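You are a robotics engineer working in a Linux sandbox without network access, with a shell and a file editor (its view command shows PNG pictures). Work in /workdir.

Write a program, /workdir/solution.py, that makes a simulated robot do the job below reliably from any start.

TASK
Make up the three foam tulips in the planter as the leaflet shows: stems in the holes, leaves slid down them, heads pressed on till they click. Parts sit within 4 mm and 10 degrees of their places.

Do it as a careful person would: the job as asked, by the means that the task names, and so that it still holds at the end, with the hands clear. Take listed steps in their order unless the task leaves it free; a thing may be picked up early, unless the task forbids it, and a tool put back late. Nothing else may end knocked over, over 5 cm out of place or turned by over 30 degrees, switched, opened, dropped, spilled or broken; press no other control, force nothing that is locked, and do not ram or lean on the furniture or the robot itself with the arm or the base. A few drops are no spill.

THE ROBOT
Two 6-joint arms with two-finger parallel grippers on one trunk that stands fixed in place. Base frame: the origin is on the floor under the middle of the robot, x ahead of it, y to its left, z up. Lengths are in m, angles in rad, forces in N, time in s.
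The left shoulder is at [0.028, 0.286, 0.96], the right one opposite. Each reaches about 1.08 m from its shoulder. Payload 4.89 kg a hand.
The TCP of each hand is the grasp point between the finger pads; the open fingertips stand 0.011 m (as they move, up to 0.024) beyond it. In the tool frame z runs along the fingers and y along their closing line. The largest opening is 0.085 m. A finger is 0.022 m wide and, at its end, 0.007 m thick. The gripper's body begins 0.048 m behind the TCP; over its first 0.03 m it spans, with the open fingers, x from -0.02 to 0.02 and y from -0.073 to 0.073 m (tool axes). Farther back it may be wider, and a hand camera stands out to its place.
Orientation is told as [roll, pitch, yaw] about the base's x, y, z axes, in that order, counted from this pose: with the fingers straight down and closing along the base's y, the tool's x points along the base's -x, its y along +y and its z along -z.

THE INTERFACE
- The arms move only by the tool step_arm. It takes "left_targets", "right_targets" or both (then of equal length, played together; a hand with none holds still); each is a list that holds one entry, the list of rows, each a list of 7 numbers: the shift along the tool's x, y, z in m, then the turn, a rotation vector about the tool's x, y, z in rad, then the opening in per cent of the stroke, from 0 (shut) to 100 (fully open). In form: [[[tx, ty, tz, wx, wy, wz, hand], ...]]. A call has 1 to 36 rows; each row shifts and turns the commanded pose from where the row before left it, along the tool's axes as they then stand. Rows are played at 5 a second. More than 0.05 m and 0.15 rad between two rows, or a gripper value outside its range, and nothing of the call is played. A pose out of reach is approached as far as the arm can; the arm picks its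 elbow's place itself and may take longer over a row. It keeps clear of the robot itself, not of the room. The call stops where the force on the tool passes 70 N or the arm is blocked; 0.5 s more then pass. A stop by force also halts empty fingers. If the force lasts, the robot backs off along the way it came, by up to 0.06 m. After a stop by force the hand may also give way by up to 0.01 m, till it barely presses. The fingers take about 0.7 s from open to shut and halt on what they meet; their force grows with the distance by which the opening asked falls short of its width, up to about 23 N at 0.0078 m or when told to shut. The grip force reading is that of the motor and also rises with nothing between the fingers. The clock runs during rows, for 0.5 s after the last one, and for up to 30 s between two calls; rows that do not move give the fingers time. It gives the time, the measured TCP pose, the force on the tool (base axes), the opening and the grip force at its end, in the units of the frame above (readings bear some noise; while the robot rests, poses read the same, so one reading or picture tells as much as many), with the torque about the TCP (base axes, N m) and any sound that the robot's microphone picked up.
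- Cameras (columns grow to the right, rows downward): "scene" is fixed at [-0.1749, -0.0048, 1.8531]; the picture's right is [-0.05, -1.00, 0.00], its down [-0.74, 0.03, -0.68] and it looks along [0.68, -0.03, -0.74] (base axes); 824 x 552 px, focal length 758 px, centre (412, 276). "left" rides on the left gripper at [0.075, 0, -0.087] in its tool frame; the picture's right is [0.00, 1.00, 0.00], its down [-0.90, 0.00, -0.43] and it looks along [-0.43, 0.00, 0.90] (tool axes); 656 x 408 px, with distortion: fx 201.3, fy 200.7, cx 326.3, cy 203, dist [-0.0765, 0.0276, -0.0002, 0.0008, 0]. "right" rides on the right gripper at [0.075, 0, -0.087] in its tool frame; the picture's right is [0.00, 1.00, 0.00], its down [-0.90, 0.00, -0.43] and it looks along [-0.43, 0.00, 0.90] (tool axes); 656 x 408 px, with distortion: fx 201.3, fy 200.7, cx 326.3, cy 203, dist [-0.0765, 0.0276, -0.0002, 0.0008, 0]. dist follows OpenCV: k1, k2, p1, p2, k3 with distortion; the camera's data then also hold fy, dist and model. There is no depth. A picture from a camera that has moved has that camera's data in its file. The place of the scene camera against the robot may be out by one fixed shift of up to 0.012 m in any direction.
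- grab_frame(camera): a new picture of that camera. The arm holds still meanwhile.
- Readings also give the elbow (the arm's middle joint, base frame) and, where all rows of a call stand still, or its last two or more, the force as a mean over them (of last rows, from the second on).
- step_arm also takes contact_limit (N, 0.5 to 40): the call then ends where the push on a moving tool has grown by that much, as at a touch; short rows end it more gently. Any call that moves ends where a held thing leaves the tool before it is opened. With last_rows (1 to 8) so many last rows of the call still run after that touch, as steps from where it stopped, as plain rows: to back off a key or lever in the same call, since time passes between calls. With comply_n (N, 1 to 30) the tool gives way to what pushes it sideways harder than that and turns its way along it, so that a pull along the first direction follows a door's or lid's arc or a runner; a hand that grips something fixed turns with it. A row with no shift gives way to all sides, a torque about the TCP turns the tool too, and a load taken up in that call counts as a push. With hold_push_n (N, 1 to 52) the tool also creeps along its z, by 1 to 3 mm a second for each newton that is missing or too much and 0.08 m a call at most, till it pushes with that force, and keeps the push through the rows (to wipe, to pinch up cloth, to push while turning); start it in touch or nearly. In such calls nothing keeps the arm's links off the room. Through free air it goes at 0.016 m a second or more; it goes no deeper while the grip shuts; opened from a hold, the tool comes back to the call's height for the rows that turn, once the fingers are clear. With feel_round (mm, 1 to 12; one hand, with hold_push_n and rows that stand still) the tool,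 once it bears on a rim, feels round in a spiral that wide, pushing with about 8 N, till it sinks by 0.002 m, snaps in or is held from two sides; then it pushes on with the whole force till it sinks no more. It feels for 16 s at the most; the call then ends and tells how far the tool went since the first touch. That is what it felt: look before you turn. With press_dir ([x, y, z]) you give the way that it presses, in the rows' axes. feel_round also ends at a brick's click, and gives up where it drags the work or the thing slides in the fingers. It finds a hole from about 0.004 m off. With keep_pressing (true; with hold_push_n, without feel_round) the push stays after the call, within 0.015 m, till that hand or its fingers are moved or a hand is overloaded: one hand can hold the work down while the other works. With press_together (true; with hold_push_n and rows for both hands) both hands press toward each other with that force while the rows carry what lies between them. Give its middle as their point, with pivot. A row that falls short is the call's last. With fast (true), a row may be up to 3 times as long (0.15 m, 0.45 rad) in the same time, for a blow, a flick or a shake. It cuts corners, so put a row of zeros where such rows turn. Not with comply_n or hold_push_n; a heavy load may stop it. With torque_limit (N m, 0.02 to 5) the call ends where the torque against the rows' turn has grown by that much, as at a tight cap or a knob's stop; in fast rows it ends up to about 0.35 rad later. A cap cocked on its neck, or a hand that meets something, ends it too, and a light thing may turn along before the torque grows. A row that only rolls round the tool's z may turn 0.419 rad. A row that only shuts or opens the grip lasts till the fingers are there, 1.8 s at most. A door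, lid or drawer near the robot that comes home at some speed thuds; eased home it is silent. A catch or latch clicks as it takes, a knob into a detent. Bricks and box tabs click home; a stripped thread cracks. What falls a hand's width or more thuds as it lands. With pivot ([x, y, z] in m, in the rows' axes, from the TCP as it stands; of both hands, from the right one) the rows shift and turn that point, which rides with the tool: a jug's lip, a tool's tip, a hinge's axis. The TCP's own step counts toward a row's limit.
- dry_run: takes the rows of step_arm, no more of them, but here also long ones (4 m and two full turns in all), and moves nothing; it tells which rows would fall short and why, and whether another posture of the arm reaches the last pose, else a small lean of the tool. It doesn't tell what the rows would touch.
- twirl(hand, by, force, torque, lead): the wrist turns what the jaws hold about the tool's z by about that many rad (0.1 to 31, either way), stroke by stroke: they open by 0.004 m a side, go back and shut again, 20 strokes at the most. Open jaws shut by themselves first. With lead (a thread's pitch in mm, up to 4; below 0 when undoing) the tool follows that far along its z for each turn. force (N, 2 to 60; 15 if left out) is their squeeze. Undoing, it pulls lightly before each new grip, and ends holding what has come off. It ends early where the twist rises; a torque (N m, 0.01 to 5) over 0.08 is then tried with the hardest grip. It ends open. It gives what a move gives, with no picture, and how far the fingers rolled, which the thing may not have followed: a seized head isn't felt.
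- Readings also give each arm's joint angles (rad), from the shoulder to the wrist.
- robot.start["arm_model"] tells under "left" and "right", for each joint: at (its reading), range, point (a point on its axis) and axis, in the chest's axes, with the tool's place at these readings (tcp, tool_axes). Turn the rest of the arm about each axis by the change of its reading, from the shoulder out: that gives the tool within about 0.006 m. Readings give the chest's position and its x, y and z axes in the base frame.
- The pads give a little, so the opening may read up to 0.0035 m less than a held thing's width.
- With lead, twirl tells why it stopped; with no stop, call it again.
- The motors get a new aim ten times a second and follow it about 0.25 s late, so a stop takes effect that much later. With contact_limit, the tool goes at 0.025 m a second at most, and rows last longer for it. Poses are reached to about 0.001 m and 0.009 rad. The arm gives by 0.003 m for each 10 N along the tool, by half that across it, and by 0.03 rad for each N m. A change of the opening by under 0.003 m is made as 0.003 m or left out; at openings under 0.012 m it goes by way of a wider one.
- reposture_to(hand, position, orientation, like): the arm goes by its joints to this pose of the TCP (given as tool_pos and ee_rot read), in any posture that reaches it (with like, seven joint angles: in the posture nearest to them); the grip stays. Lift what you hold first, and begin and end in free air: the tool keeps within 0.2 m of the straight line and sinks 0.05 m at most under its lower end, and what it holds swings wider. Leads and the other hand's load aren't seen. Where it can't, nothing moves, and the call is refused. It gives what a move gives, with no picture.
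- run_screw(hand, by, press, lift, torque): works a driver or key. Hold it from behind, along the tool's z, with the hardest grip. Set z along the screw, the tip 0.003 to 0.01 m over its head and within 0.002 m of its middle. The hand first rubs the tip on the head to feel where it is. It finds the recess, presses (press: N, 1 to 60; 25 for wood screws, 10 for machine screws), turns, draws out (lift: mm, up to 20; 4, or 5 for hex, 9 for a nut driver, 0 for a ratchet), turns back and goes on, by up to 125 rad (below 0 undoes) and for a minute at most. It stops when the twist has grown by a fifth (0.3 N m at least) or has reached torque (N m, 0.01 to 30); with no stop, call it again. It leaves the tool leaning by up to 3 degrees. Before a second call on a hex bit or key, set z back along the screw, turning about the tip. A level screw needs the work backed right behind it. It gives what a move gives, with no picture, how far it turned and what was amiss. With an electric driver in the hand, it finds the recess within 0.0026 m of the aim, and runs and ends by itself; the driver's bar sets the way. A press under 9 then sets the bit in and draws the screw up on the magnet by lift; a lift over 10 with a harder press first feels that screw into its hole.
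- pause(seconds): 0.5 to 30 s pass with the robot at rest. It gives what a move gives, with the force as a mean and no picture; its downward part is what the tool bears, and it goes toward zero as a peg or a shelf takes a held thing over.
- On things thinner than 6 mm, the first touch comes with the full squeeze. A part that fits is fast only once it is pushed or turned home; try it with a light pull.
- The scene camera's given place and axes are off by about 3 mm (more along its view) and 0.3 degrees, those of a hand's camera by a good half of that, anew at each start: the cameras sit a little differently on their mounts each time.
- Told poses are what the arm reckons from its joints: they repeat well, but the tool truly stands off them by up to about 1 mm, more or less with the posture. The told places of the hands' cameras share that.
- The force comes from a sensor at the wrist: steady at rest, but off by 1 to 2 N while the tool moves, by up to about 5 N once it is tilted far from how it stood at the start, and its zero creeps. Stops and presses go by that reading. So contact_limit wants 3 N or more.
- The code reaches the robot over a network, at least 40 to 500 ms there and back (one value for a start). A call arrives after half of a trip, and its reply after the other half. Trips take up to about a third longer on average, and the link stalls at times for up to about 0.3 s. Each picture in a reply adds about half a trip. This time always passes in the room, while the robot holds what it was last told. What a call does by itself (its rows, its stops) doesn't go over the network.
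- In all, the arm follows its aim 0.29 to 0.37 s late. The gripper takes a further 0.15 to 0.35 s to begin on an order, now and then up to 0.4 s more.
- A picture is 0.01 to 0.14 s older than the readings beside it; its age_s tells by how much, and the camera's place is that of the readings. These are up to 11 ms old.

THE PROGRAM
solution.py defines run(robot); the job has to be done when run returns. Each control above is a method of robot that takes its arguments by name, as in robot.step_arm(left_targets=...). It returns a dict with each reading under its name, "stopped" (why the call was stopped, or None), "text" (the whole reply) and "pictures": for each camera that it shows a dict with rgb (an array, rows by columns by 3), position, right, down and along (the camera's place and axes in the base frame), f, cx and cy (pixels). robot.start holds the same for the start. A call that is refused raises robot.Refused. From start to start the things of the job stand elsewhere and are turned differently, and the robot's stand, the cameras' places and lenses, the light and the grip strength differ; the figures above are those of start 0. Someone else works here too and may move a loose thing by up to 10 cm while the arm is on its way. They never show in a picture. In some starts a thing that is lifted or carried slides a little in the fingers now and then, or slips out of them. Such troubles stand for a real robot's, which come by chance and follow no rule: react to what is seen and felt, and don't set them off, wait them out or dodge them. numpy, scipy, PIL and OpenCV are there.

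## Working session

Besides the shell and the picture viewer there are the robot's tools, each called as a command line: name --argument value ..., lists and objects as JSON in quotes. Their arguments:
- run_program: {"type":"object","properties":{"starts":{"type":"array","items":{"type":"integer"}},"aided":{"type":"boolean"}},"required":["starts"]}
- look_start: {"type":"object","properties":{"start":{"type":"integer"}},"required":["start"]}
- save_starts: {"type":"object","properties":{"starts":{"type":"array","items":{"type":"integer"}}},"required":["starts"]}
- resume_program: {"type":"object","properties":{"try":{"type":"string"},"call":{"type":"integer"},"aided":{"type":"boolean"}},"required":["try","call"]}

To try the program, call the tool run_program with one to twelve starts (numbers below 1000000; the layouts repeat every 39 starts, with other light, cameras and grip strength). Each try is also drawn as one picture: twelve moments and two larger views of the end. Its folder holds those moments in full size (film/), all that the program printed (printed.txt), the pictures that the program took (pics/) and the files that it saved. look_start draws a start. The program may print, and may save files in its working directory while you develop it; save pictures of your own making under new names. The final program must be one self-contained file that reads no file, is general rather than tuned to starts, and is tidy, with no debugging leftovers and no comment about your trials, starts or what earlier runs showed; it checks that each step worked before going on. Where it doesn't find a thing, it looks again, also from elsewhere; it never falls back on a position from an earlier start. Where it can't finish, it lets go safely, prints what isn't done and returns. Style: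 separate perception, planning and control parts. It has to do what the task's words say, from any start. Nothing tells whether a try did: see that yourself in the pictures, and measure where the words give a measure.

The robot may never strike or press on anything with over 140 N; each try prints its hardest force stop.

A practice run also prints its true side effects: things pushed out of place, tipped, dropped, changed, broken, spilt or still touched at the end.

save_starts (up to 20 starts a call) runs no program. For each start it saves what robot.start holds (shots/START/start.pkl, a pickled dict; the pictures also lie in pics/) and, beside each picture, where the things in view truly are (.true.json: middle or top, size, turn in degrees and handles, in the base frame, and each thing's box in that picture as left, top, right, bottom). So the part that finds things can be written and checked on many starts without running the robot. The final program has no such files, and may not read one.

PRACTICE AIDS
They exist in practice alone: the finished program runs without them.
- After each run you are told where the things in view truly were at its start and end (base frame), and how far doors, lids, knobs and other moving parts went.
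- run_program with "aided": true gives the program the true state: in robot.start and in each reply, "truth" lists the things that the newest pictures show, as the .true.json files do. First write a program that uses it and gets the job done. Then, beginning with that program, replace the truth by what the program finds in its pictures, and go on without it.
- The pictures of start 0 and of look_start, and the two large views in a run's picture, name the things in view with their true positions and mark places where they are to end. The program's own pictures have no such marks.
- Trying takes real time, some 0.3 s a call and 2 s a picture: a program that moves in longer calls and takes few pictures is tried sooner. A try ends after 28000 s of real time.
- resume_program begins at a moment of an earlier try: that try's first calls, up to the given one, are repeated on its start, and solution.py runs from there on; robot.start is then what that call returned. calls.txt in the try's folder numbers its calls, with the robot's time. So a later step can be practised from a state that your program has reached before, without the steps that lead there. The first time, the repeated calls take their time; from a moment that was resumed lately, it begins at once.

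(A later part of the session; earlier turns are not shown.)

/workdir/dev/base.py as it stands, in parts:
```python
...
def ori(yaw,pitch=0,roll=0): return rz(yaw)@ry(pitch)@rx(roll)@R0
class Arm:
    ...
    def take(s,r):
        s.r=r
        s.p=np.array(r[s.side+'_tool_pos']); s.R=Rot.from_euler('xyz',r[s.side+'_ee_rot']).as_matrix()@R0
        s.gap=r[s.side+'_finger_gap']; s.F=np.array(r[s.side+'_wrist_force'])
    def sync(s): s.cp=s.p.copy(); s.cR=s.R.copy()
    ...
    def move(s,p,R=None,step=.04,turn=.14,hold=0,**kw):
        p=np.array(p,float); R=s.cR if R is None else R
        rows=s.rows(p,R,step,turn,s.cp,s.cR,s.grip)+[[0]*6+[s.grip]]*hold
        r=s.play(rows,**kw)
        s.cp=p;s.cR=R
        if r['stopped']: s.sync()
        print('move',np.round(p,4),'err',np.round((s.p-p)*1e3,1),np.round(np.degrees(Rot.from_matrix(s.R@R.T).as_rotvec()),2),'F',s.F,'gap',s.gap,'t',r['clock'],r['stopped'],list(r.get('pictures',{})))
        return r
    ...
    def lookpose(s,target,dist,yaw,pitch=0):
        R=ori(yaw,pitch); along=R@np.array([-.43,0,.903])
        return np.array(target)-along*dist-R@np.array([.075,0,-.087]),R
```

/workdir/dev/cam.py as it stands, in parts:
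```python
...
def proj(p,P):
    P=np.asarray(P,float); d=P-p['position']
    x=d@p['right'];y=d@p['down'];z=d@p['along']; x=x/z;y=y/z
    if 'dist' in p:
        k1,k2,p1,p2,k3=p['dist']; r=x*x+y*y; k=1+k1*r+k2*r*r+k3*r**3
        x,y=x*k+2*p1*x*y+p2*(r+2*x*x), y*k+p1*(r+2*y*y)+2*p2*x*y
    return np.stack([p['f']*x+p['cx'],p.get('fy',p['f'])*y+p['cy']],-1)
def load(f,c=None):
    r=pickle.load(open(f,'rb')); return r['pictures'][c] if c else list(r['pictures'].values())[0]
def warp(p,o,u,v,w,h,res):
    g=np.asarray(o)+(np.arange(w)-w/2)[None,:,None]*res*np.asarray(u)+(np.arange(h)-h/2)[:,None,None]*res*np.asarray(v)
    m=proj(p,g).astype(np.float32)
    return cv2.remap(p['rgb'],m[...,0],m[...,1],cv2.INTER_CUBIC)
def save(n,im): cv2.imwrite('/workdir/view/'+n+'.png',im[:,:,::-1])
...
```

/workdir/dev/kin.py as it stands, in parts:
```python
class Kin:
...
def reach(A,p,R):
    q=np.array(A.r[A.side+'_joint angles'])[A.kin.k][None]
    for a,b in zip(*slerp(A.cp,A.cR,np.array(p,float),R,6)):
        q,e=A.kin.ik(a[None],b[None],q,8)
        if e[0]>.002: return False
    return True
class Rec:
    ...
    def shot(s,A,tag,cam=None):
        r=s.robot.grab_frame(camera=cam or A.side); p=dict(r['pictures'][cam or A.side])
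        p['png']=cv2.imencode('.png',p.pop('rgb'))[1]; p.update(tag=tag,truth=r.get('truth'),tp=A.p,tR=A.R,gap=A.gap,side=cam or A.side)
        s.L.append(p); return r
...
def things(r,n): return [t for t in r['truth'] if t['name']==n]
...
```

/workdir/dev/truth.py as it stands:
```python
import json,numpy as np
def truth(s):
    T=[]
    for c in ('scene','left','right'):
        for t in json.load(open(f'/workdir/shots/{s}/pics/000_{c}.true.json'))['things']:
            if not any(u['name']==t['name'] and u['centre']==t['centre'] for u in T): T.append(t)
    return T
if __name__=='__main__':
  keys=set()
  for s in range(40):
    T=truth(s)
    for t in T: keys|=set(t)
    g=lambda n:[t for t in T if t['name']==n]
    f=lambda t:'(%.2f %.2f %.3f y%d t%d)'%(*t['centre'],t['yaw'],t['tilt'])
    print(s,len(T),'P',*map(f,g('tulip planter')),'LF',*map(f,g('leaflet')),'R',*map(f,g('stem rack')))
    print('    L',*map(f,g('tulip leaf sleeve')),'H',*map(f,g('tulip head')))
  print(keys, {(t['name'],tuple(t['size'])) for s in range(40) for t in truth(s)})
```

```bash
cd /workdir; d=$(ls -d runs/*|tail -1); echo $d; grep -E "False|stopped" $d/printed.txt | cut -c1-250; cat >> dev/cam.py <<'E'
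def loadrec(d):
    r=pickle.load(open(d+'/rec.pkl','rb'))
    for p in r['pics']: p['rgb']=cv2.imdecode(p['png'],1)
    return r
def grid(ims,n):
    ims=list(ims)
    while len(ims)%n: ims.append(ims[0]*0)
    return np.vstack([np.hstack(ims[i:i+n]) for i in range(0,len(ims),n)])
def crop(p,P,r,k):
    c=proj(p,P); M=np.array([[-1/k,0,c[0]+r],[0,-1/k,c[1]+r]])
    return cv2.warpAffine(p['rgb'],M,(int(2*r*k),)*2,flags=cv2.INTER_CUBIC|cv2.WARP_INVERSE_MAP)
E
cd dev; python3 -c "
from cam import *
r=loadrec('../$d'); P=r['pics']; print([p['tag'] for p in P]); print([t for t in r['start']['truth'] if 'leaf s' in t['name'] or 'head' in t['name'] or 'planter' in t['name']])
save('a',grid([crop(p,[.43,.15,.757],55,2) for p in P if p['tag'] in('leaf','leaftop')],6))
save('b',grid([p['rgb'][::-1,::-1] for p in P if p['tag'] in('grip',)],2))
"
```

```text
runs/008_start7
leaf -135 0 False
leaf -135 -30 False
move [0.35 0.3  1.08] err [163.1 100.8  58.7] [-3.400e-01  3.000e-02 -3.135e+01] F [ 2.6 -1.1  0.8] gap 0.0852 t 172.8 stopped in row 10 (left hand): the arm was blocked; the commanded pose is now the measured one []
['cal', 'cal', 'cal', 'cal', 'cal', 'cal', 'cal', 'cal', 'cal', 'cal', 'cal', 'cal', 'leaf', 'leaf', 'leaf', 'leaf', 'leaf', 'leaf', 'leaf', 'leaf', 'leaf', 'leaf', 'leaf', 'leaf', 'leaf', 'leaf', 'leaf', 'leaf', 'leaf', 'leaf', 'leaf', 'leaf', 'leaftop', 'leaftop', 'leaftop', 'lying', 'lying', 'lying', 'head', 'head', 'head', 'head', 'head', 'head', 'headtop', 'head', 'head', 'head', 'head', 'head', 'head', 'headtop', 'rack', 'grip', 'grip', 'grip', 'grip', 'grip', 'grip']
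[{'name': 'tulip planter', 'centre': [0.731, -0.062, 0.749], 'size': [0.164, 0.074, 0.058], 'yaw': -51.0, 'tilt': 0, 'foot_top_z': [0.72, 0.778]}, {'name': 'tulip leaf sleeve', 'centre': [0.429, 0.147, 0.757], 'size': [0.064, 0.019, 0.075], 'yaw': -81.0, 'tilt': 0, 'foot_top_z': [0.72, 0.795]}, {'name': 'tulip leaf sleeve', 'centre': [0.595, -0.099, 0.757], 'size': [0.064, 0.019, 0.075], 'yaw': 137.0, 'tilt': 0, 'foot_top_z': [0.72, 0.795]}, {'name': 'tulip leaf sleeve', 'centre': [0.549, 0.209, 0.729], 'size': [0.064, 0.019, 0.075], 'yaw': 161.0, 'tilt': 87, 'foot_top_z': [0.718, 0.741]}, {'name': 'tulip head', 'centre': [0.74, -0.204, 0.75], 'size': [0.035, 0.035, 0.06], 'yaw': -23.0, 'tilt': 0, 'foot_top_z': [0.72, 0.78]}, {'name': 'tulip head', 'centre': [0.547, 0.292, 0.75], 'size': [0.035, 0.035, 0.06], 'yaw': -104.0, 'tilt': 0, 'foot_top_z': [0.72, 0.78]}, {'name': 'tulip head', 'centre': [0.67, -0.14, 0.75], 'size': [0.035, 0.035, 0.06], 'yaw': 89.0, 'tilt': 0, 'foot_top_z': [0.72, 0.78]}]
```

View /workdir/view/a.png

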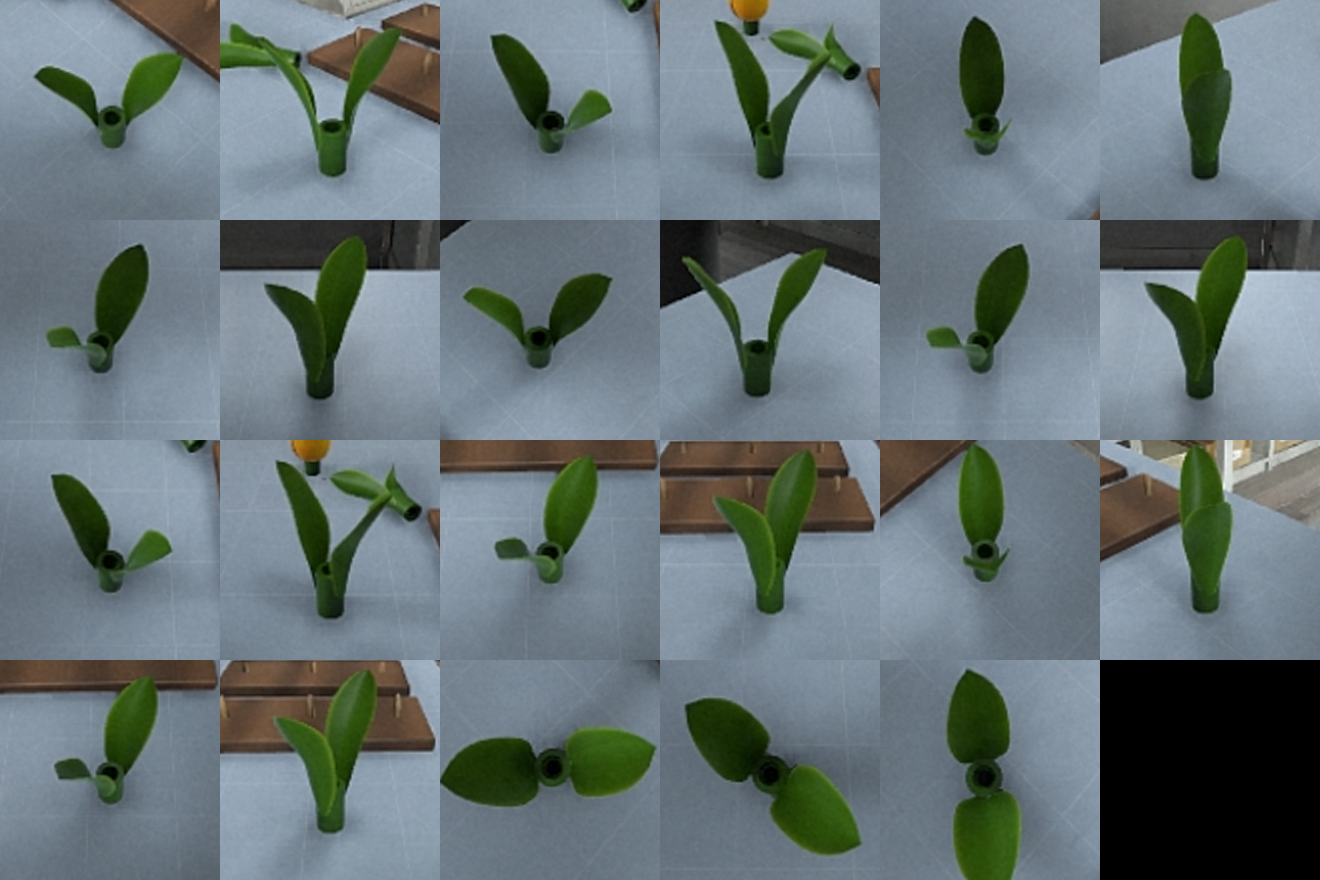

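View /workdir/view/b.png

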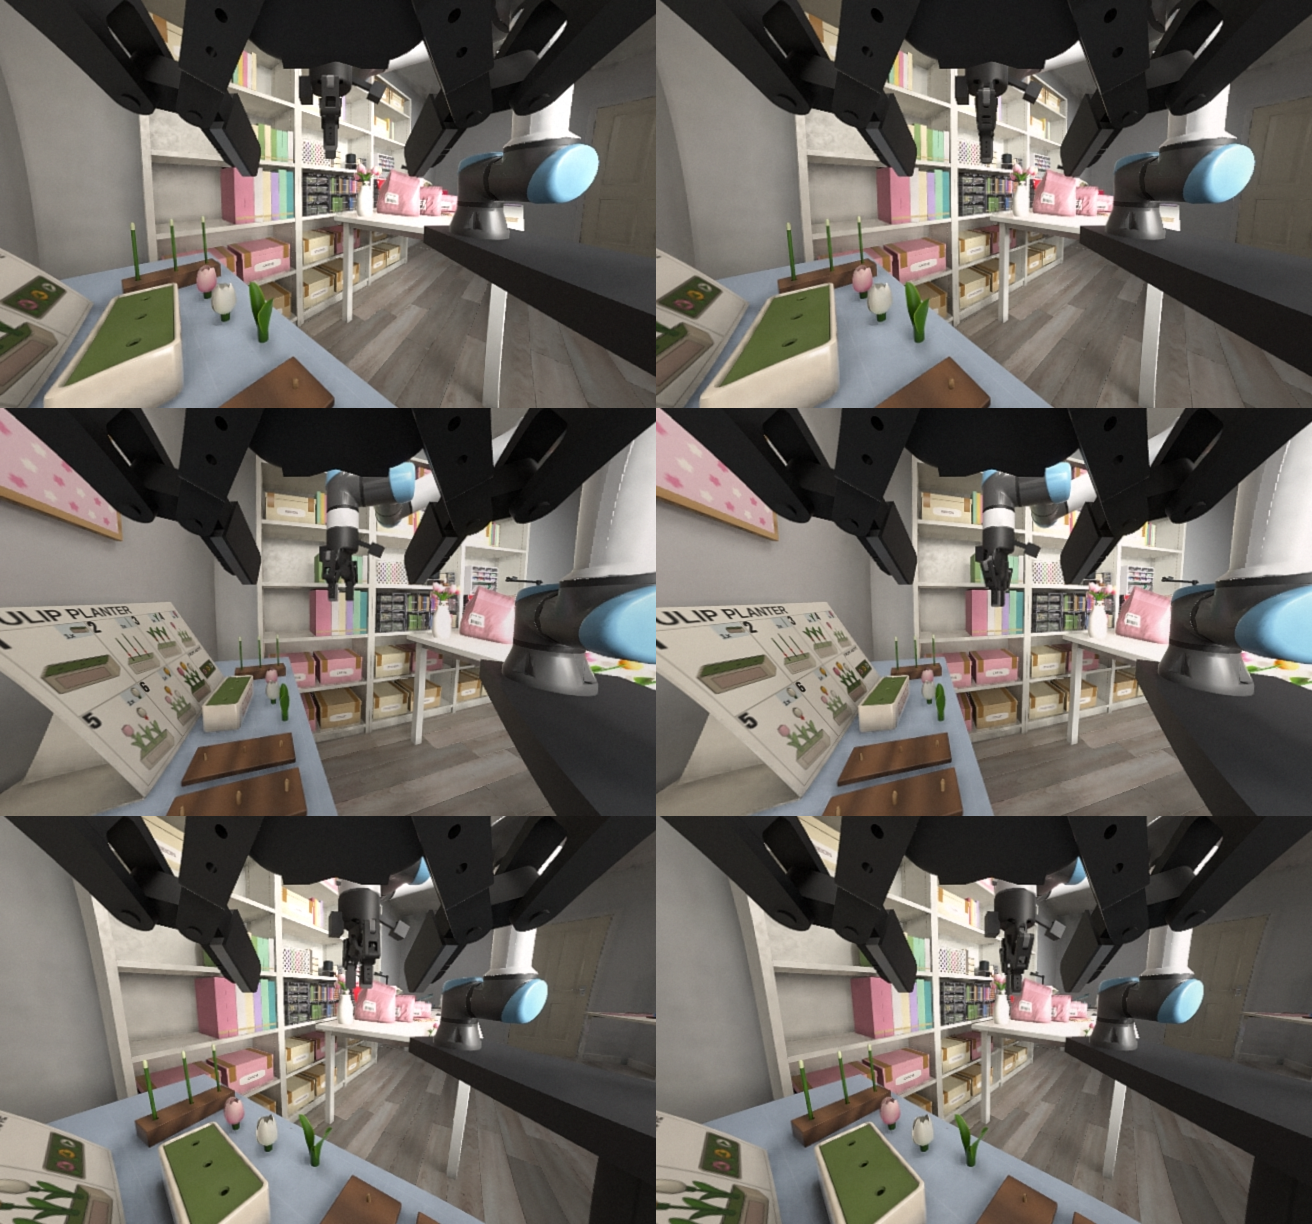

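```bash
cd /workdir/dev; cat > t2.py <<'E'
from cam import *
from scipy.optimize import least_squares
from scipy.spatial.transform import Rotation as Rot
r=loadrec('../runs/008_start7'); P=[p for p in r['pics'] if p['tag']=='cal']
y=np.radians(-51); u=np.array([np.cos(y),np.sin(y),0]); v=np.array([-u[1],u[0],0]); c=np.array([.731,-.062,.776])
obs=[];ims=[]
for i,p in enumerate(P):
    w=warp(p,c,u,-v,720,340,.00025); ims.append(w[::2,::2])
    g=w[...,1].astype(np.float32)
    for k in (-1,0,1):
        x0=360+200*k; pa=g[170-45:170+45,x0-45:x0+45]; bg=np.median(pa)
        d=np.clip(1-pa/bg,0,1)
        if (d>.5).mean()>.2 or d.max()<.4: continue
        m=np.clip(d-.3,0,.3); yy,xx=np.mgrid[-45:45,-45:45]; cx,cy=(m*xx).sum()/m.sum(),(m*yy).sum()/m.sum()
        X=c+u*(k*.05+cx*.00025)-v*cy*.00025
        obs.append((i,k,proj(p,X),np.sqrt((d>.45).sum()/np.pi)*.25))
save('a',grid(ims,4))
print(np.round([o[3] for o in obs],1))
def fix(p,x):
    q=dict(p); R=p['tR']; dR=R@Rot.from_rotvec(x[3:6]).as_matrix()@R.T
    q['position']=p['position']+R@x[:3]
    for k in('right','down','along'): q[k]=dR@p[k]
    return q
def res(x,O):
    uu=np.array([np.cos(x[9]),np.sin(x[9]),0])
    return np.concatenate([proj(fix(P[i],x),x[6:9]+uu*k*.05)-uv for i,k,uv,_ in O]+[x[:3]/.002*.2,x[3:6]/.003*.2])
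if __name__=='__main__':
  for sel in (range(12),[1,2,3,4,7,9,10],[1,3,5,6,8],[0,1,3,9]):
    O=[o for o in obs if o[0] in sel]
    s=least_squares(res,np.r_[np.zeros(6),c,y],args=(O,),loss='soft_l1',f_scale=.3)
    print(np.round(s.x[:3]*1e3,2),np.round(np.degrees(s.x[3:6]),2),np.round(s.x[6:9],4),np.degrees(s.x[9]),s.fun.std())
    if len(sel)==12: np.save('cal7.npy',s.x); print(np.round(s.fun[:-6].reshape(-1,2).T,1))
  for p in P[:4]: print(np.round(p['tR'].T@(p['position']-p['tp'])*1e3,2),np.round(p['tR'].T@p['along'],4))
E
python3 t2.py
```

```text
[3.3 3.9 3.4 3.4 3.6 3.3 3.6 3.9 3.9 3.7 3.8 3.6 3.7 4.1 3.6 3.6 3.2 3.2
 3.4 3.9 3.7 3.8 3.5 3.5 3.4 3.  1.8 3.4 3.4 3.2 3.6 3.6 3.5 3.5 3.6 3.7]
[ 0.94 -2.79  0.05] [ 0.    0.04 -0.03] [ 0.7318 -0.0614  0.7741] -50.872399873255155 0.2513409108283774
[[ 0.1 -0.5 -0.   0.2 -0.2  0.   0.  -0.3  0.2 -0.3 -0.1 -0.  -0.4  0.2
  -0.1 -0.4  0.3  0.3 -0.  -0.6  0.  -0.2  0.3 -0.1  0.4  0.4  0.9 -0.1
  -0.   0.4 -0.1 -0.  -0.2 -0.1  0.1  0.1]
 [ 0.  -0.3 -0.1 -0.1  0.   0.  -0.2 -0.4 -0.2  0.3 -0.   0.1  0.4 -0.2
  -0.  -0.2  0.  -0.1  0.  -0.1  0.   0.4  0.2  0.1 -0.1 -0.1  0.1 -0.3
   0.3 -0.1  0.5  0.3  0.6 -0.1 -0.1 -0. ]]
[ 1.09 -2.76 -0.1 ] [-0.   -0.02  0.01] [ 0.7319 -0.0614  0.7742] -50.911872221199374 0.22166808687793535
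[ 1.41 -2.76  0.69] [-0.02 -0.09 -0.02] [ 0.7316 -0.0615  0.774 ] -50.88035529487446 0.2095754665438746
[ 0.87 -2.55  0.04] [0.05 0.13 0.05] [ 0.7318 -0.0615  0.7735] -50.872231804759096 0.16957461284934858
[ 74.2  -0.3 -87.5] [-0.4322  0.0016  0.9018]
[ 74.3  -0.3 -87.1] [-0.4323  0.0022  0.9017]
[ 74.78  -1.11 -86.95] [-4.315e-01 -5.000e-04  9.022e-01]
[ 75.23  -0.64 -87.05] [-0.4322 -0.0018  0.9018]
```

View /workdir/view/a.png

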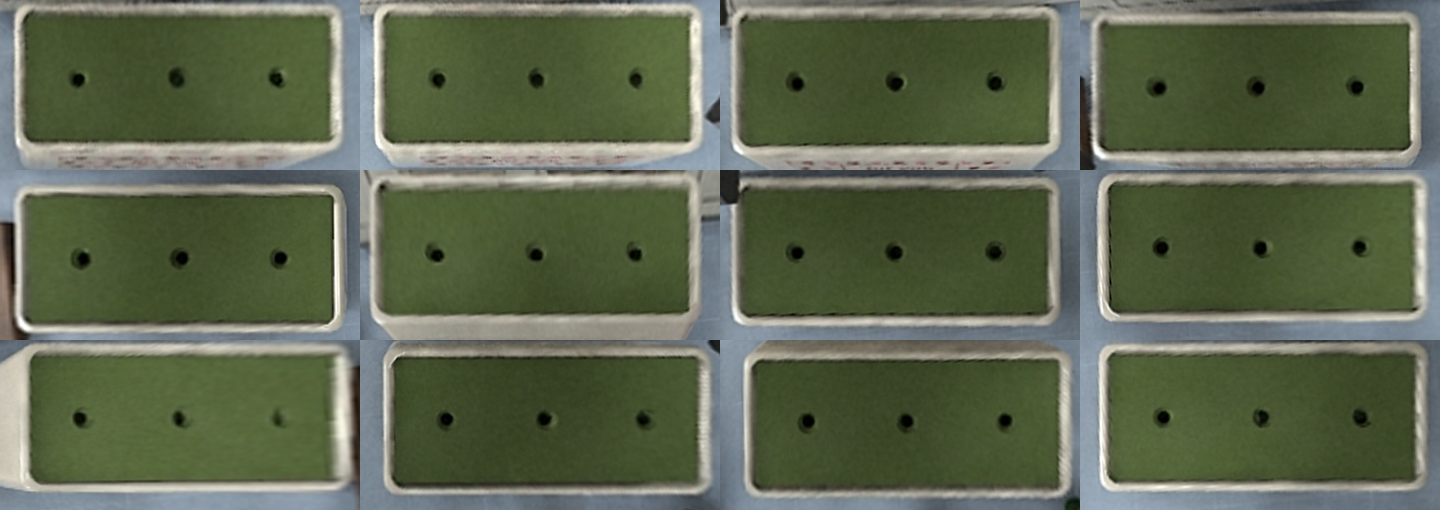

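```bash
cd /workdir/dev; cat >> cam.py <<'E'
from scipy.spatial.transform import Rotation as Rot
def fix(p,x):
    q=dict(p); R=p['tR']; dR=R@Rot.from_rotvec(x[3:6]).as_matrix()@R.T
    q['position']=p['position']+R@x[:3]
    for k in('right','down','along'): q[k]=dR@p[k]
    return q
def samp(im,uv):
    from scipy.ndimage import map_coordinates
    return map_coordinates(im,[uv[...,1],uv[...,0]],order=1,mode='nearest')
E
cat > t3.py <<'E'
from cam import *
r=loadrec('../runs/008_start7'); x=np.load('cal7.npy'); P=[fix(p,x) for p in r['pics'] if p['tag'] in('leaf','leaftop')]
y=np.radians(-81); u=np.array([np.cos(y),np.sin(y),0]); v=np.array([-u[1],u[0],0]); c=np.array([.429,.147,.72]); Z=np.array([0,0,1.])
X,Y,H=np.meshgrid(np.arange(-40,40,.5),np.arange(-15,15,.5),np.arange(-3,80,.5),indexing='ij')
G=c+(X[...,None]*u+Y[...,None]*v+H[...,None]*Z)*1e-3
S=[]
for p in P:
    f=p['rgb'].astype(float); a=(f[...,1]-f[...,2]>5)&(f[...,1]>f[...,0])
    S.append(samp(cv2.GaussianBlur(a.astype(np.float32),(0,0),.6),proj(p,G)))
V=np.sort(np.array(S),0)[1]
k=3
im=np.hstack([V.max(1).T[::-1],V[:,30].T[::-1],V[:80].max(0).T[::-1],V[80:].max(0).T[::-1]]); im=cv2.resize(im,None,fx=k,fy=k)
save('a',np.dstack([im*255]*3).astype(np.uint8))
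for h in range(0,80,4):
    s=V[:,:,2*h+6]>.5; o=[]
    for sl in(X[:,:,0]<-0,X[:,:,0]>=0):
        m=s&sl
        if m.any(): o.append((X[:,:,0][m].min(),X[:,:,0][m].max(),Y[:,:,0][m].min(),Y[:,:,0][m].max()))
    print(h,np.array(o).tolist())
Hs=[fix(p,x) for p in r['pics'] if p['tag'] in('head','headtop')]
save('b',grid([crop(p,[.67,-.14,.752] if i<7 else [.74,-.204,.752],45 if i%7<6 else 50,2 if i%7<6 else 1.8) for i,p in enumerate(Hs)]+[crop(fix(p,x),[.549,.209,.729],60,1.5) for p in r['pics'] if p['tag']=='lying']+[crop(fix(p,x),q,30,3) for p in r['pics'] if p['tag']=='rack' for q in ([.802,-.301,.85],[.842,-.253,.85],[.842,-.253,.76])],7))
E
python3 t3.py
```

```text
0 [[-6.5, -0.5, -5.5, 6.5], [0.0, 6.0, -5.5, 7.0]]
4 [[-7.0, -0.5, -6.0, 7.0], [0.0, 6.5, -6.0, 7.5]]
8 [[-7.0, -0.5, -5.5, 7.5], [0.0, 7.0, -6.0, 7.5]]
12 [[-7.5, -0.5, -5.5, 7.0], [0.0, 7.5, -6.0, 8.0]]
16 [[-8.0, -0.5, -5.5, 7.5], [0.0, 8.5, -6.0, 8.0]]
20 [[-9.0, -0.5, -6.0, 8.0], [0.0, 9.5, -6.0, 8.0]]
24 [[-9.5, -0.5, -6.0, 7.5], [0.0, 10.0, -6.0, 8.0]]
28 [[-10.5, -0.5, -6.0, 7.5], [0.0, 10.5, -5.0, 9.0]]
32 [[-11.5, -0.5, -7.0, 7.0], [0.0, 11.5, -5.0, 10.0]]
36 [[-12.5, -3.5, -8.0, 7.0], [5.5, 12.5, -5.5, 10.5]]
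40 [[-13.5, -5.0, -8.5, 11.0], [7.0, 13.5, -8.5, 10.5]]
44 [[-14.5, -6.5, -9.0, 11.5], [9.5, 15.5, -9.5, 11.0]]
48 [[-17.0, -7.0, -8.5, 12.0], [11.0, 17.0, -10.0, 11.0]]
52 [[-19.0, -8.0, -9.0, 12.5], [11.5, 19.0, -10.5, 11.0]]
56 [[-21.5, -9.0, -8.5, 12.5], [13.0, 21.0, -10.0, 11.0]]
60 [[-24.0, -12.0, -8.5, 11.5], [14.5, 23.0, -9.0, 10.0]]
64 [[-25.5, -14.5, -8.0, 10.5], [17.0, 25.5, -8.5, 9.5]]
68 [[-27.5, -17.5, -6.5, 9.0], [19.5, 28.0, -7.5, 8.0]]
72 [[-29.0, -23.5, -4.0, 5.5], [25.0, 30.5, -3.5, 6.5]]
76 []
```

View /workdir/view/a.png

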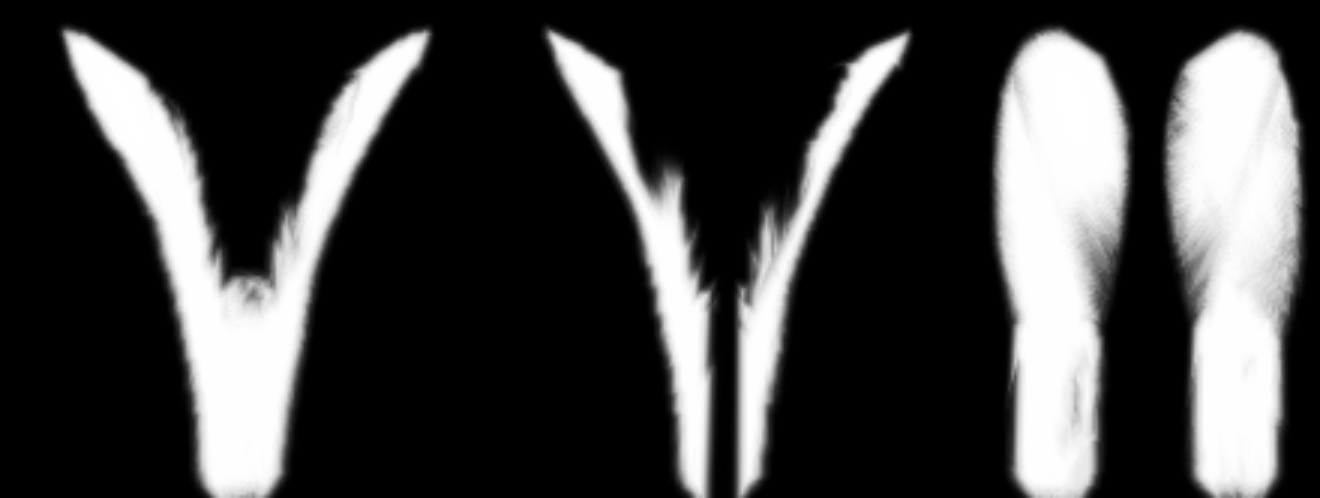

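View /workdir/view/b.png

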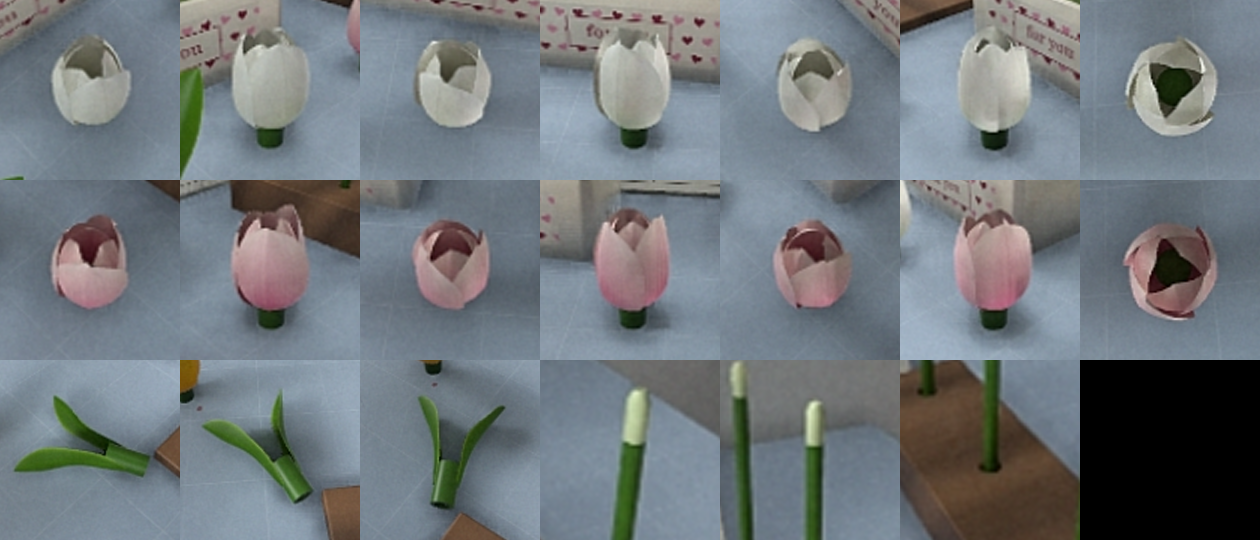

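```bash
cd /workdir/dev; cat > t4.py <<'E'
from cam import *
from scipy.optimize import least_squares
r=loadrec('../runs/008_start7'); x=np.load('cal7.npy'); P=[fix(p,x) for p in r['pics'] if p['tag'] in('leaf','leaftop')]
Z=np.array([0,0,1.])
def ring(r,z,n=16):
    a=np.arange(n)*2*np.pi/n; return np.c_[r*np.cos(a),r*np.sin(a),np.full(n,z)]
def leaf(m):
    rad,h,z0,z1,a0,a1,a2,W,p,q,f0,f1,cup=m
    t=np.array([0,.15,.3,.45,.6,.72,.84,.93,1.]); mid=np.c_[a0+a1*t+a2*t*t,0*t,z0+(z1-z0)*t]
    tan=np.c_[a1+2*a2*t,0*t,0*t+z1-z0]; tan/=np.linalg.norm(tan,axis=1)[:,None]; nrm=np.cross([0,1,0],tan)
    w=(W*np.sin(np.pi*t**p).clip(0)**q+.5)[:,None]; f=(f0+f1*t)[:,None]
    side=np.cos(f)*[0,1,0]+np.sin(f)*nrm; nn=np.cos(f)*nrm-np.sin(f)*[0,1,0]
    g=np.stack([mid+side*w-cup*w*nn,mid+.5*nn,mid-side*w-cup*w*nn],1)
    B=[g[i:i+2].reshape(-1,3) for i in range(len(t)-1)]
    return [np.vstack([ring(rad,0),ring(rad,h)])]+B+[b*[-1,-1,1] for b in B],g
def render(p,pieces,o,k=4,n=170):
    m=np.zeros((n*k,n*k),np.uint8)
    for b in pieces:
        uv=((proj(p,b)-o+.5)*k-.5)*16; cv2.fillConvexPoly(m,cv2.convexHull(np.round(uv).astype(np.int32)),255,cv2.LINE_8,4)
    return cv2.GaussianBlur(cv2.resize(m.astype(np.float32)/255,(n,n),interpolation=cv2.INTER_AREA),(0,0),.8)
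D=[]
for p in P:
    o=np.round(proj(p,[.429,.147,.757])).astype(int)-85
    f=cv2.warpAffine(p['rgb'],np.array([[1.,0,-o[0]],[0,1,-o[1]]]),(170,170)).astype(np.float32)
    g=((f[...,1]-f[...,2]>5)&(f[...,1]>f[...,0]+5)).astype(np.uint8)
    b=f[...,2]; bg=cv2.dilate(b,np.ones((5,5))); fg=cv2.erode(b,np.ones((5,5)))
    a=np.where(cv2.morphologyEx(g,cv2.MORPH_GRADIENT,np.ones((3,3)))>0,((bg-b)/(bg-fg+1)>.5),g)
    D.append((o,cv2.GaussianBlur(a.astype(np.float32),(0,0),.9)))
def res(v):
    R=Rot.from_rotvec([0,0,v[2]]).as_matrix(); ps=[(b@R.T+[v[0],v[1],v[3]])*1e-3+[.429,.147,.72] for b in leaf(v[4:])[0]]
    return np.concatenate([(render(p,ps,o)-a).ravel() for p,(o,a) in zip(P,D)])
v=np.array([.8,0,np.radians(-81),0,6.5,25,10,75,7,3,20,9.5,1.3,.7,0,.3,.2])
h=np.array([.3,.3,.02,.3,.2,.5,1,.5,.3,.5,.5,.3,.05,.05,.05,.05,.05])
for it in range(8):
    r0=res(v); J=np.stack([(res(v+np.eye(len(v))[i]*h[i])-res(v-np.eye(len(v))[i]*h[i]))/2 for i in range(len(v))],1)
    w=1/(1+(r0/.5)**2); v=v-h*np.linalg.solve((J.T*w)@J+np.eye(len(v))*.5,(J.T*w)@r0); print((r0**2).sum(),np.round(v,2))
print(np.degrees(v[2])); print(np.round(leaf(v[4:])[1].reshape(-1,9),1))
save('a',grid([np.dstack([np.clip(128+127*a,0,255)]*3).astype(np.uint8) for a in res(v).reshape(-1,170,170)],8))
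E
python3 t4.py; cat > t5.py <<'E'
from cam import *
from truth import truth
rows=[]
for s in (0,11,19,21,23,22):
    d=pickle.load(open(f'../shots/{s}/start.pkl','rb')); T=truth(s)
    c=np.mean([t['centre'] for t in T if 'board' in t['name'] or 'planter' in t['name']],0)*[1,1,0]+[0,0,.72]
    rows+=[warp(d['pictures'][k],c,[0,-1,0],[-1,0,0],330,300,.0036) for k in('scene','left','right')]
save('b',grid(rows,6))
E
python3 t5.py
```

```text
10549.354 [ 1.010e+00 -2.300e-01 -1.430e+00 -1.500e-01  6.850e+00  2.553e+01
  1.002e+01  7.532e+01  6.910e+00  3.380e+00  2.005e+01  9.750e+00
  1.280e+00  6.500e-01 -2.000e-02  1.900e-01  2.800e-01]
8252.316 [ 1.140e+00 -3.900e-01 -1.440e+00 -1.700e-01  6.980e+00  2.561e+01
  1.019e+01  7.520e+01  6.760e+00  3.800e+00  2.009e+01  1.000e+01
  1.290e+00  6.000e-01 -2.000e-02  7.000e-02  3.300e-01]
6793.9287 [ 1.160e+00 -4.200e-01 -1.440e+00 -2.500e-01  7.000e+00  2.558e+01
  1.069e+01  7.515e+01  6.910e+00  3.700e+00  2.022e+01  1.013e+01
  1.320e+00  5.500e-01  2.000e-02 -1.000e-01  3.900e-01]
5786.5605 [ 1.150e+00 -4.200e-01 -1.430e+00 -2.700e-01  7.000e+00  2.556e+01
  1.186e+01  7.490e+01  7.170e+00  3.290e+00  2.040e+01  1.022e+01
  1.360e+00  5.000e-01  7.000e-02 -2.400e-01  4.100e-01]
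5351.775 [ 1.15 -0.42 -1.43 -0.33  7.   25.6  12.44 74.77  7.37  2.92 20.53 10.26
  1.39  0.47  0.11 -0.33  0.42]
5235.2017 [ 1.15 -0.41 -1.42 -0.21  7.02 25.5  12.61 74.56  7.51  2.68 20.6  10.27
  1.4   0.46  0.13 -0.38  0.43]
5206.4883 [ 1.15 -0.41 -1.42 -0.31  7.01 25.59 12.64 74.65  7.51  2.53 20.73 10.27
  1.41  0.45  0.15 -0.41  0.43]
5201.9517 [ 1.16 -0.41 -1.42 -0.21  7.02 25.51 12.61 74.54  7.49  2.63 20.64 10.28
  1.42  0.45  0.15 -0.42  0.43]
-81.40400917493548
[[  7.4   0.5  12.6   8.   -0.1  12.6   7.2  -0.5  12.6]
 [  6.5   5.8  22.2   8.8  -0.   21.8   5.5  -5.4  22.3]
 [  6.9   8.4  32.   10.6  -0.   31.1   6.5  -8.2  32.1]
 [  8.4   9.9  42.   13.3   0.   40.3   9.1 -10.2  41.7]
 [ 11.3  10.2  52.1  17.    0.1  49.6  13.3 -11.2  51.2]
 [ 14.8   9.6  60.   20.5   0.1  57.   17.6 -11.   58.5]
 [ 19.5   7.9  67.5  24.7   0.1  64.4  22.6  -9.5  65.6]
 [ 24.2   5.6  72.6  28.2   0.1  69.9  26.8  -7.   70.8]
 [ 30.5   0.4  74.7  31.1   0.1  74.3  30.7  -0.5  74.6]]
```

View /workdir/view/a.png

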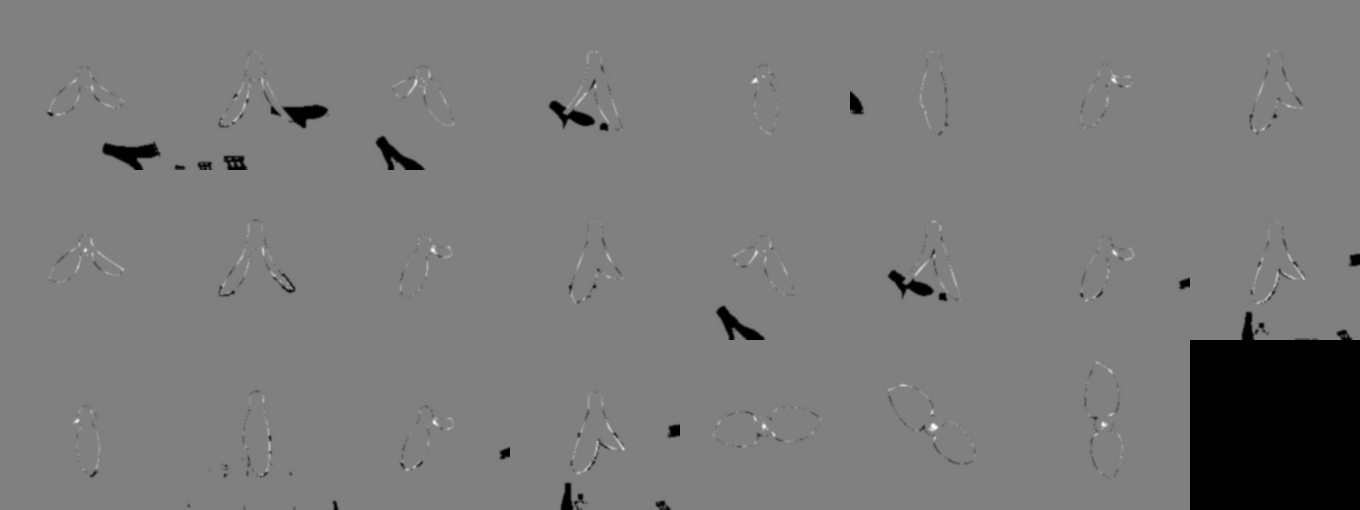

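View /workdir/view/b.png

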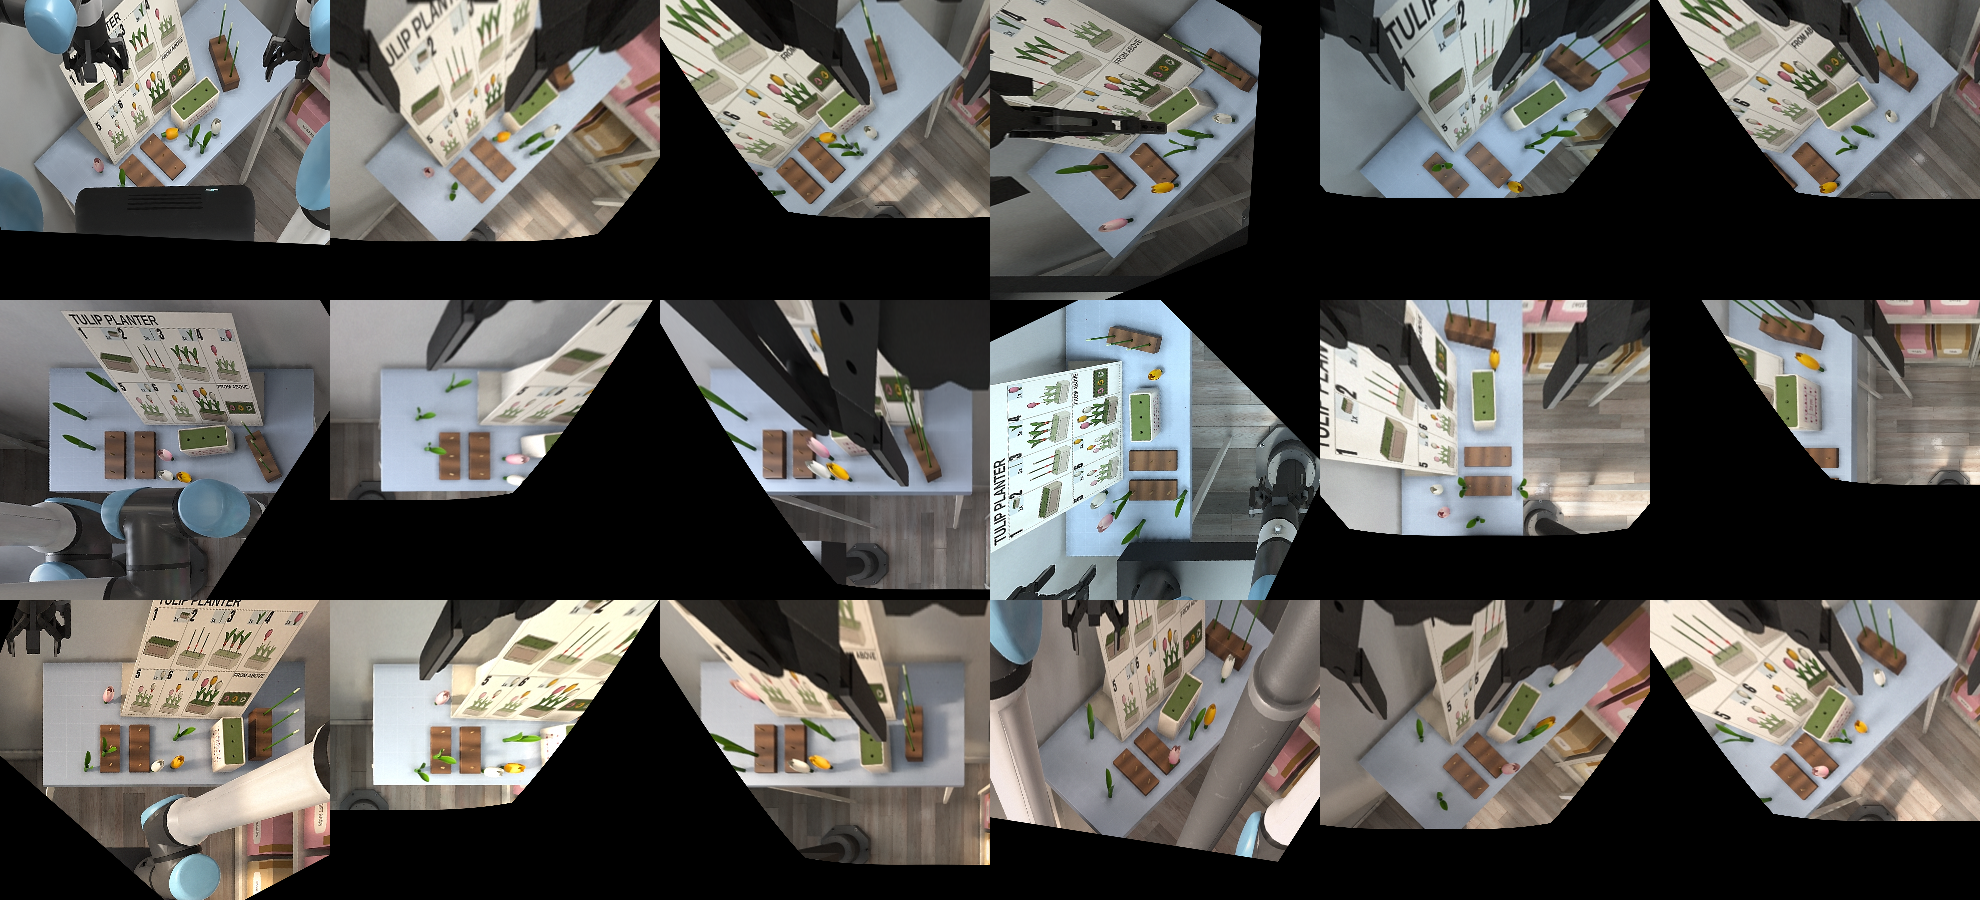

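```bash
cd /workdir; cat > dev/t6.py <<'E'
from truth import truth
import numpy as np
R={}
for s in range(39):
    T=truth(s); lf=[t for t in T if t['name']=='leaflet']
    if not lf: continue
    lf=lf[0]; y=np.radians(lf['yaw']); u=np.array([np.cos(y),np.sin(y),0]); n=np.array([-np.sin(y),np.cos(y),0])
    o=np.array(lf['centre'])-n*.0965
    for t in T: R.setdefault(t['name'],[]).append([(t['centre']-o)@u,(t['centre']-o)@n])
for k,v in R.items(): print(k,np.round(np.min(v,0),3),np.round(np.max(v,0),3))
E
python3 dev/t6.py; cat dev/base.py dev/kin.py > solution.py; cat >> solution.py <<'E'
def run(robot):
    L=Arm(robot,'left'); A=Arm(robot,'right'); rec=Rec(robot)
    for a in (L,A): a.kin=Kin(robot.start,a.side)
    s=robot.start
    for c,p in s['pictures'].items():
        p=dict(p); p['png']=cv2.imencode('.png',p.pop('rgb'))[1]; p.update(tag='start',side=c,truth=None); rec.L.append(p)
    P=things(s,'tulip planter')[0]; pc=np.array(P['centre'])*[1,1,0]+Z*.776
    lf=things(s,'leaflet')[0]; y=np.radians(lf['yaw']); u=np.array([np.cos(y),np.sin(y),0]); n=np.array([-np.sin(y),np.cos(y),0])
    o=np.array(lf['centre'])*[1,1,0]-n*.0965
    def go(a,p,R,tag=None):
        ok=reach(a,p,R); print(tag,ok)
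        if ok:
            a.sync(); a.move(p,R,hold=1)
            if tag: rec.shot(a,tag)
        return ok
    def cam_at(c,R): return c-R@[.075,0,-.087]
    W,H=(A,L) if pc[1]<.1 else (L,A)
    if W is A:
        go(L,[.3,.3,1.1] if pc[1]>-.4 else [.4,.2,1.1],L.cR)
    else: go(A,[.5,-.2,1.1],A.cR)
    R=ori(y+np.pi/2,-.2)
    for du,dn in ((.25,-.17),(.05,-.17),(-.17,-.17),(-.38,-.12)):
        go(W,cam_at(o+u*du+n*dn+Z*1.08,R),R,'survey')
    go(W,pc*[1,1,0]-n*.05+Z*1.0,ori(y+np.pi/2))
    for yaw,pitch,d in [(y+np.pi/2,0,.21),(y+np.pi*.95,0,.22),(y+np.pi/2,-.4,.22),(y,0,.22)]:
        go(W,*W.lookpose(pc,d,yaw,pitch),'cal')
    if abs(pc[0]-.688)<.002:
        for k in range(3):
            r=robot.pause(seconds=.5); W.take(r); print('pause',W.p,r[W.side+'_joint angles'],r[W.side+'_ee_rot'],rec.shot(W,'x')['pictures'][W.side]['position'])
        for d in (.0003,)*6+(-.0003,)*6:
            W.move(W.cp+[d,0,0],hold=1); print('small',W.p,rec.shot(W,'x')['pictures'][W.side]['position'])
    rec.save()
E
```

```text
tulip planter [-0.044 -0.155] [ 0.18  -0.059]
tulip stem [ 0.139 -0.188] [0.363 0.029]
tulip leaf sleeve [-0.399 -0.217] [0.09 0.1 ]
tulip head [-0.421 -0.22 ] [0.197 0.064]
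leaf board [-0.306 -0.135] [-0.174  0.009]
leaflet [-0.     0.096] [0.    0.097]
flower board [-0.206 -0.132] [-0.069 -0.102]
stem rack [ 0.171 -0.132] [ 0.327 -0.033]
```

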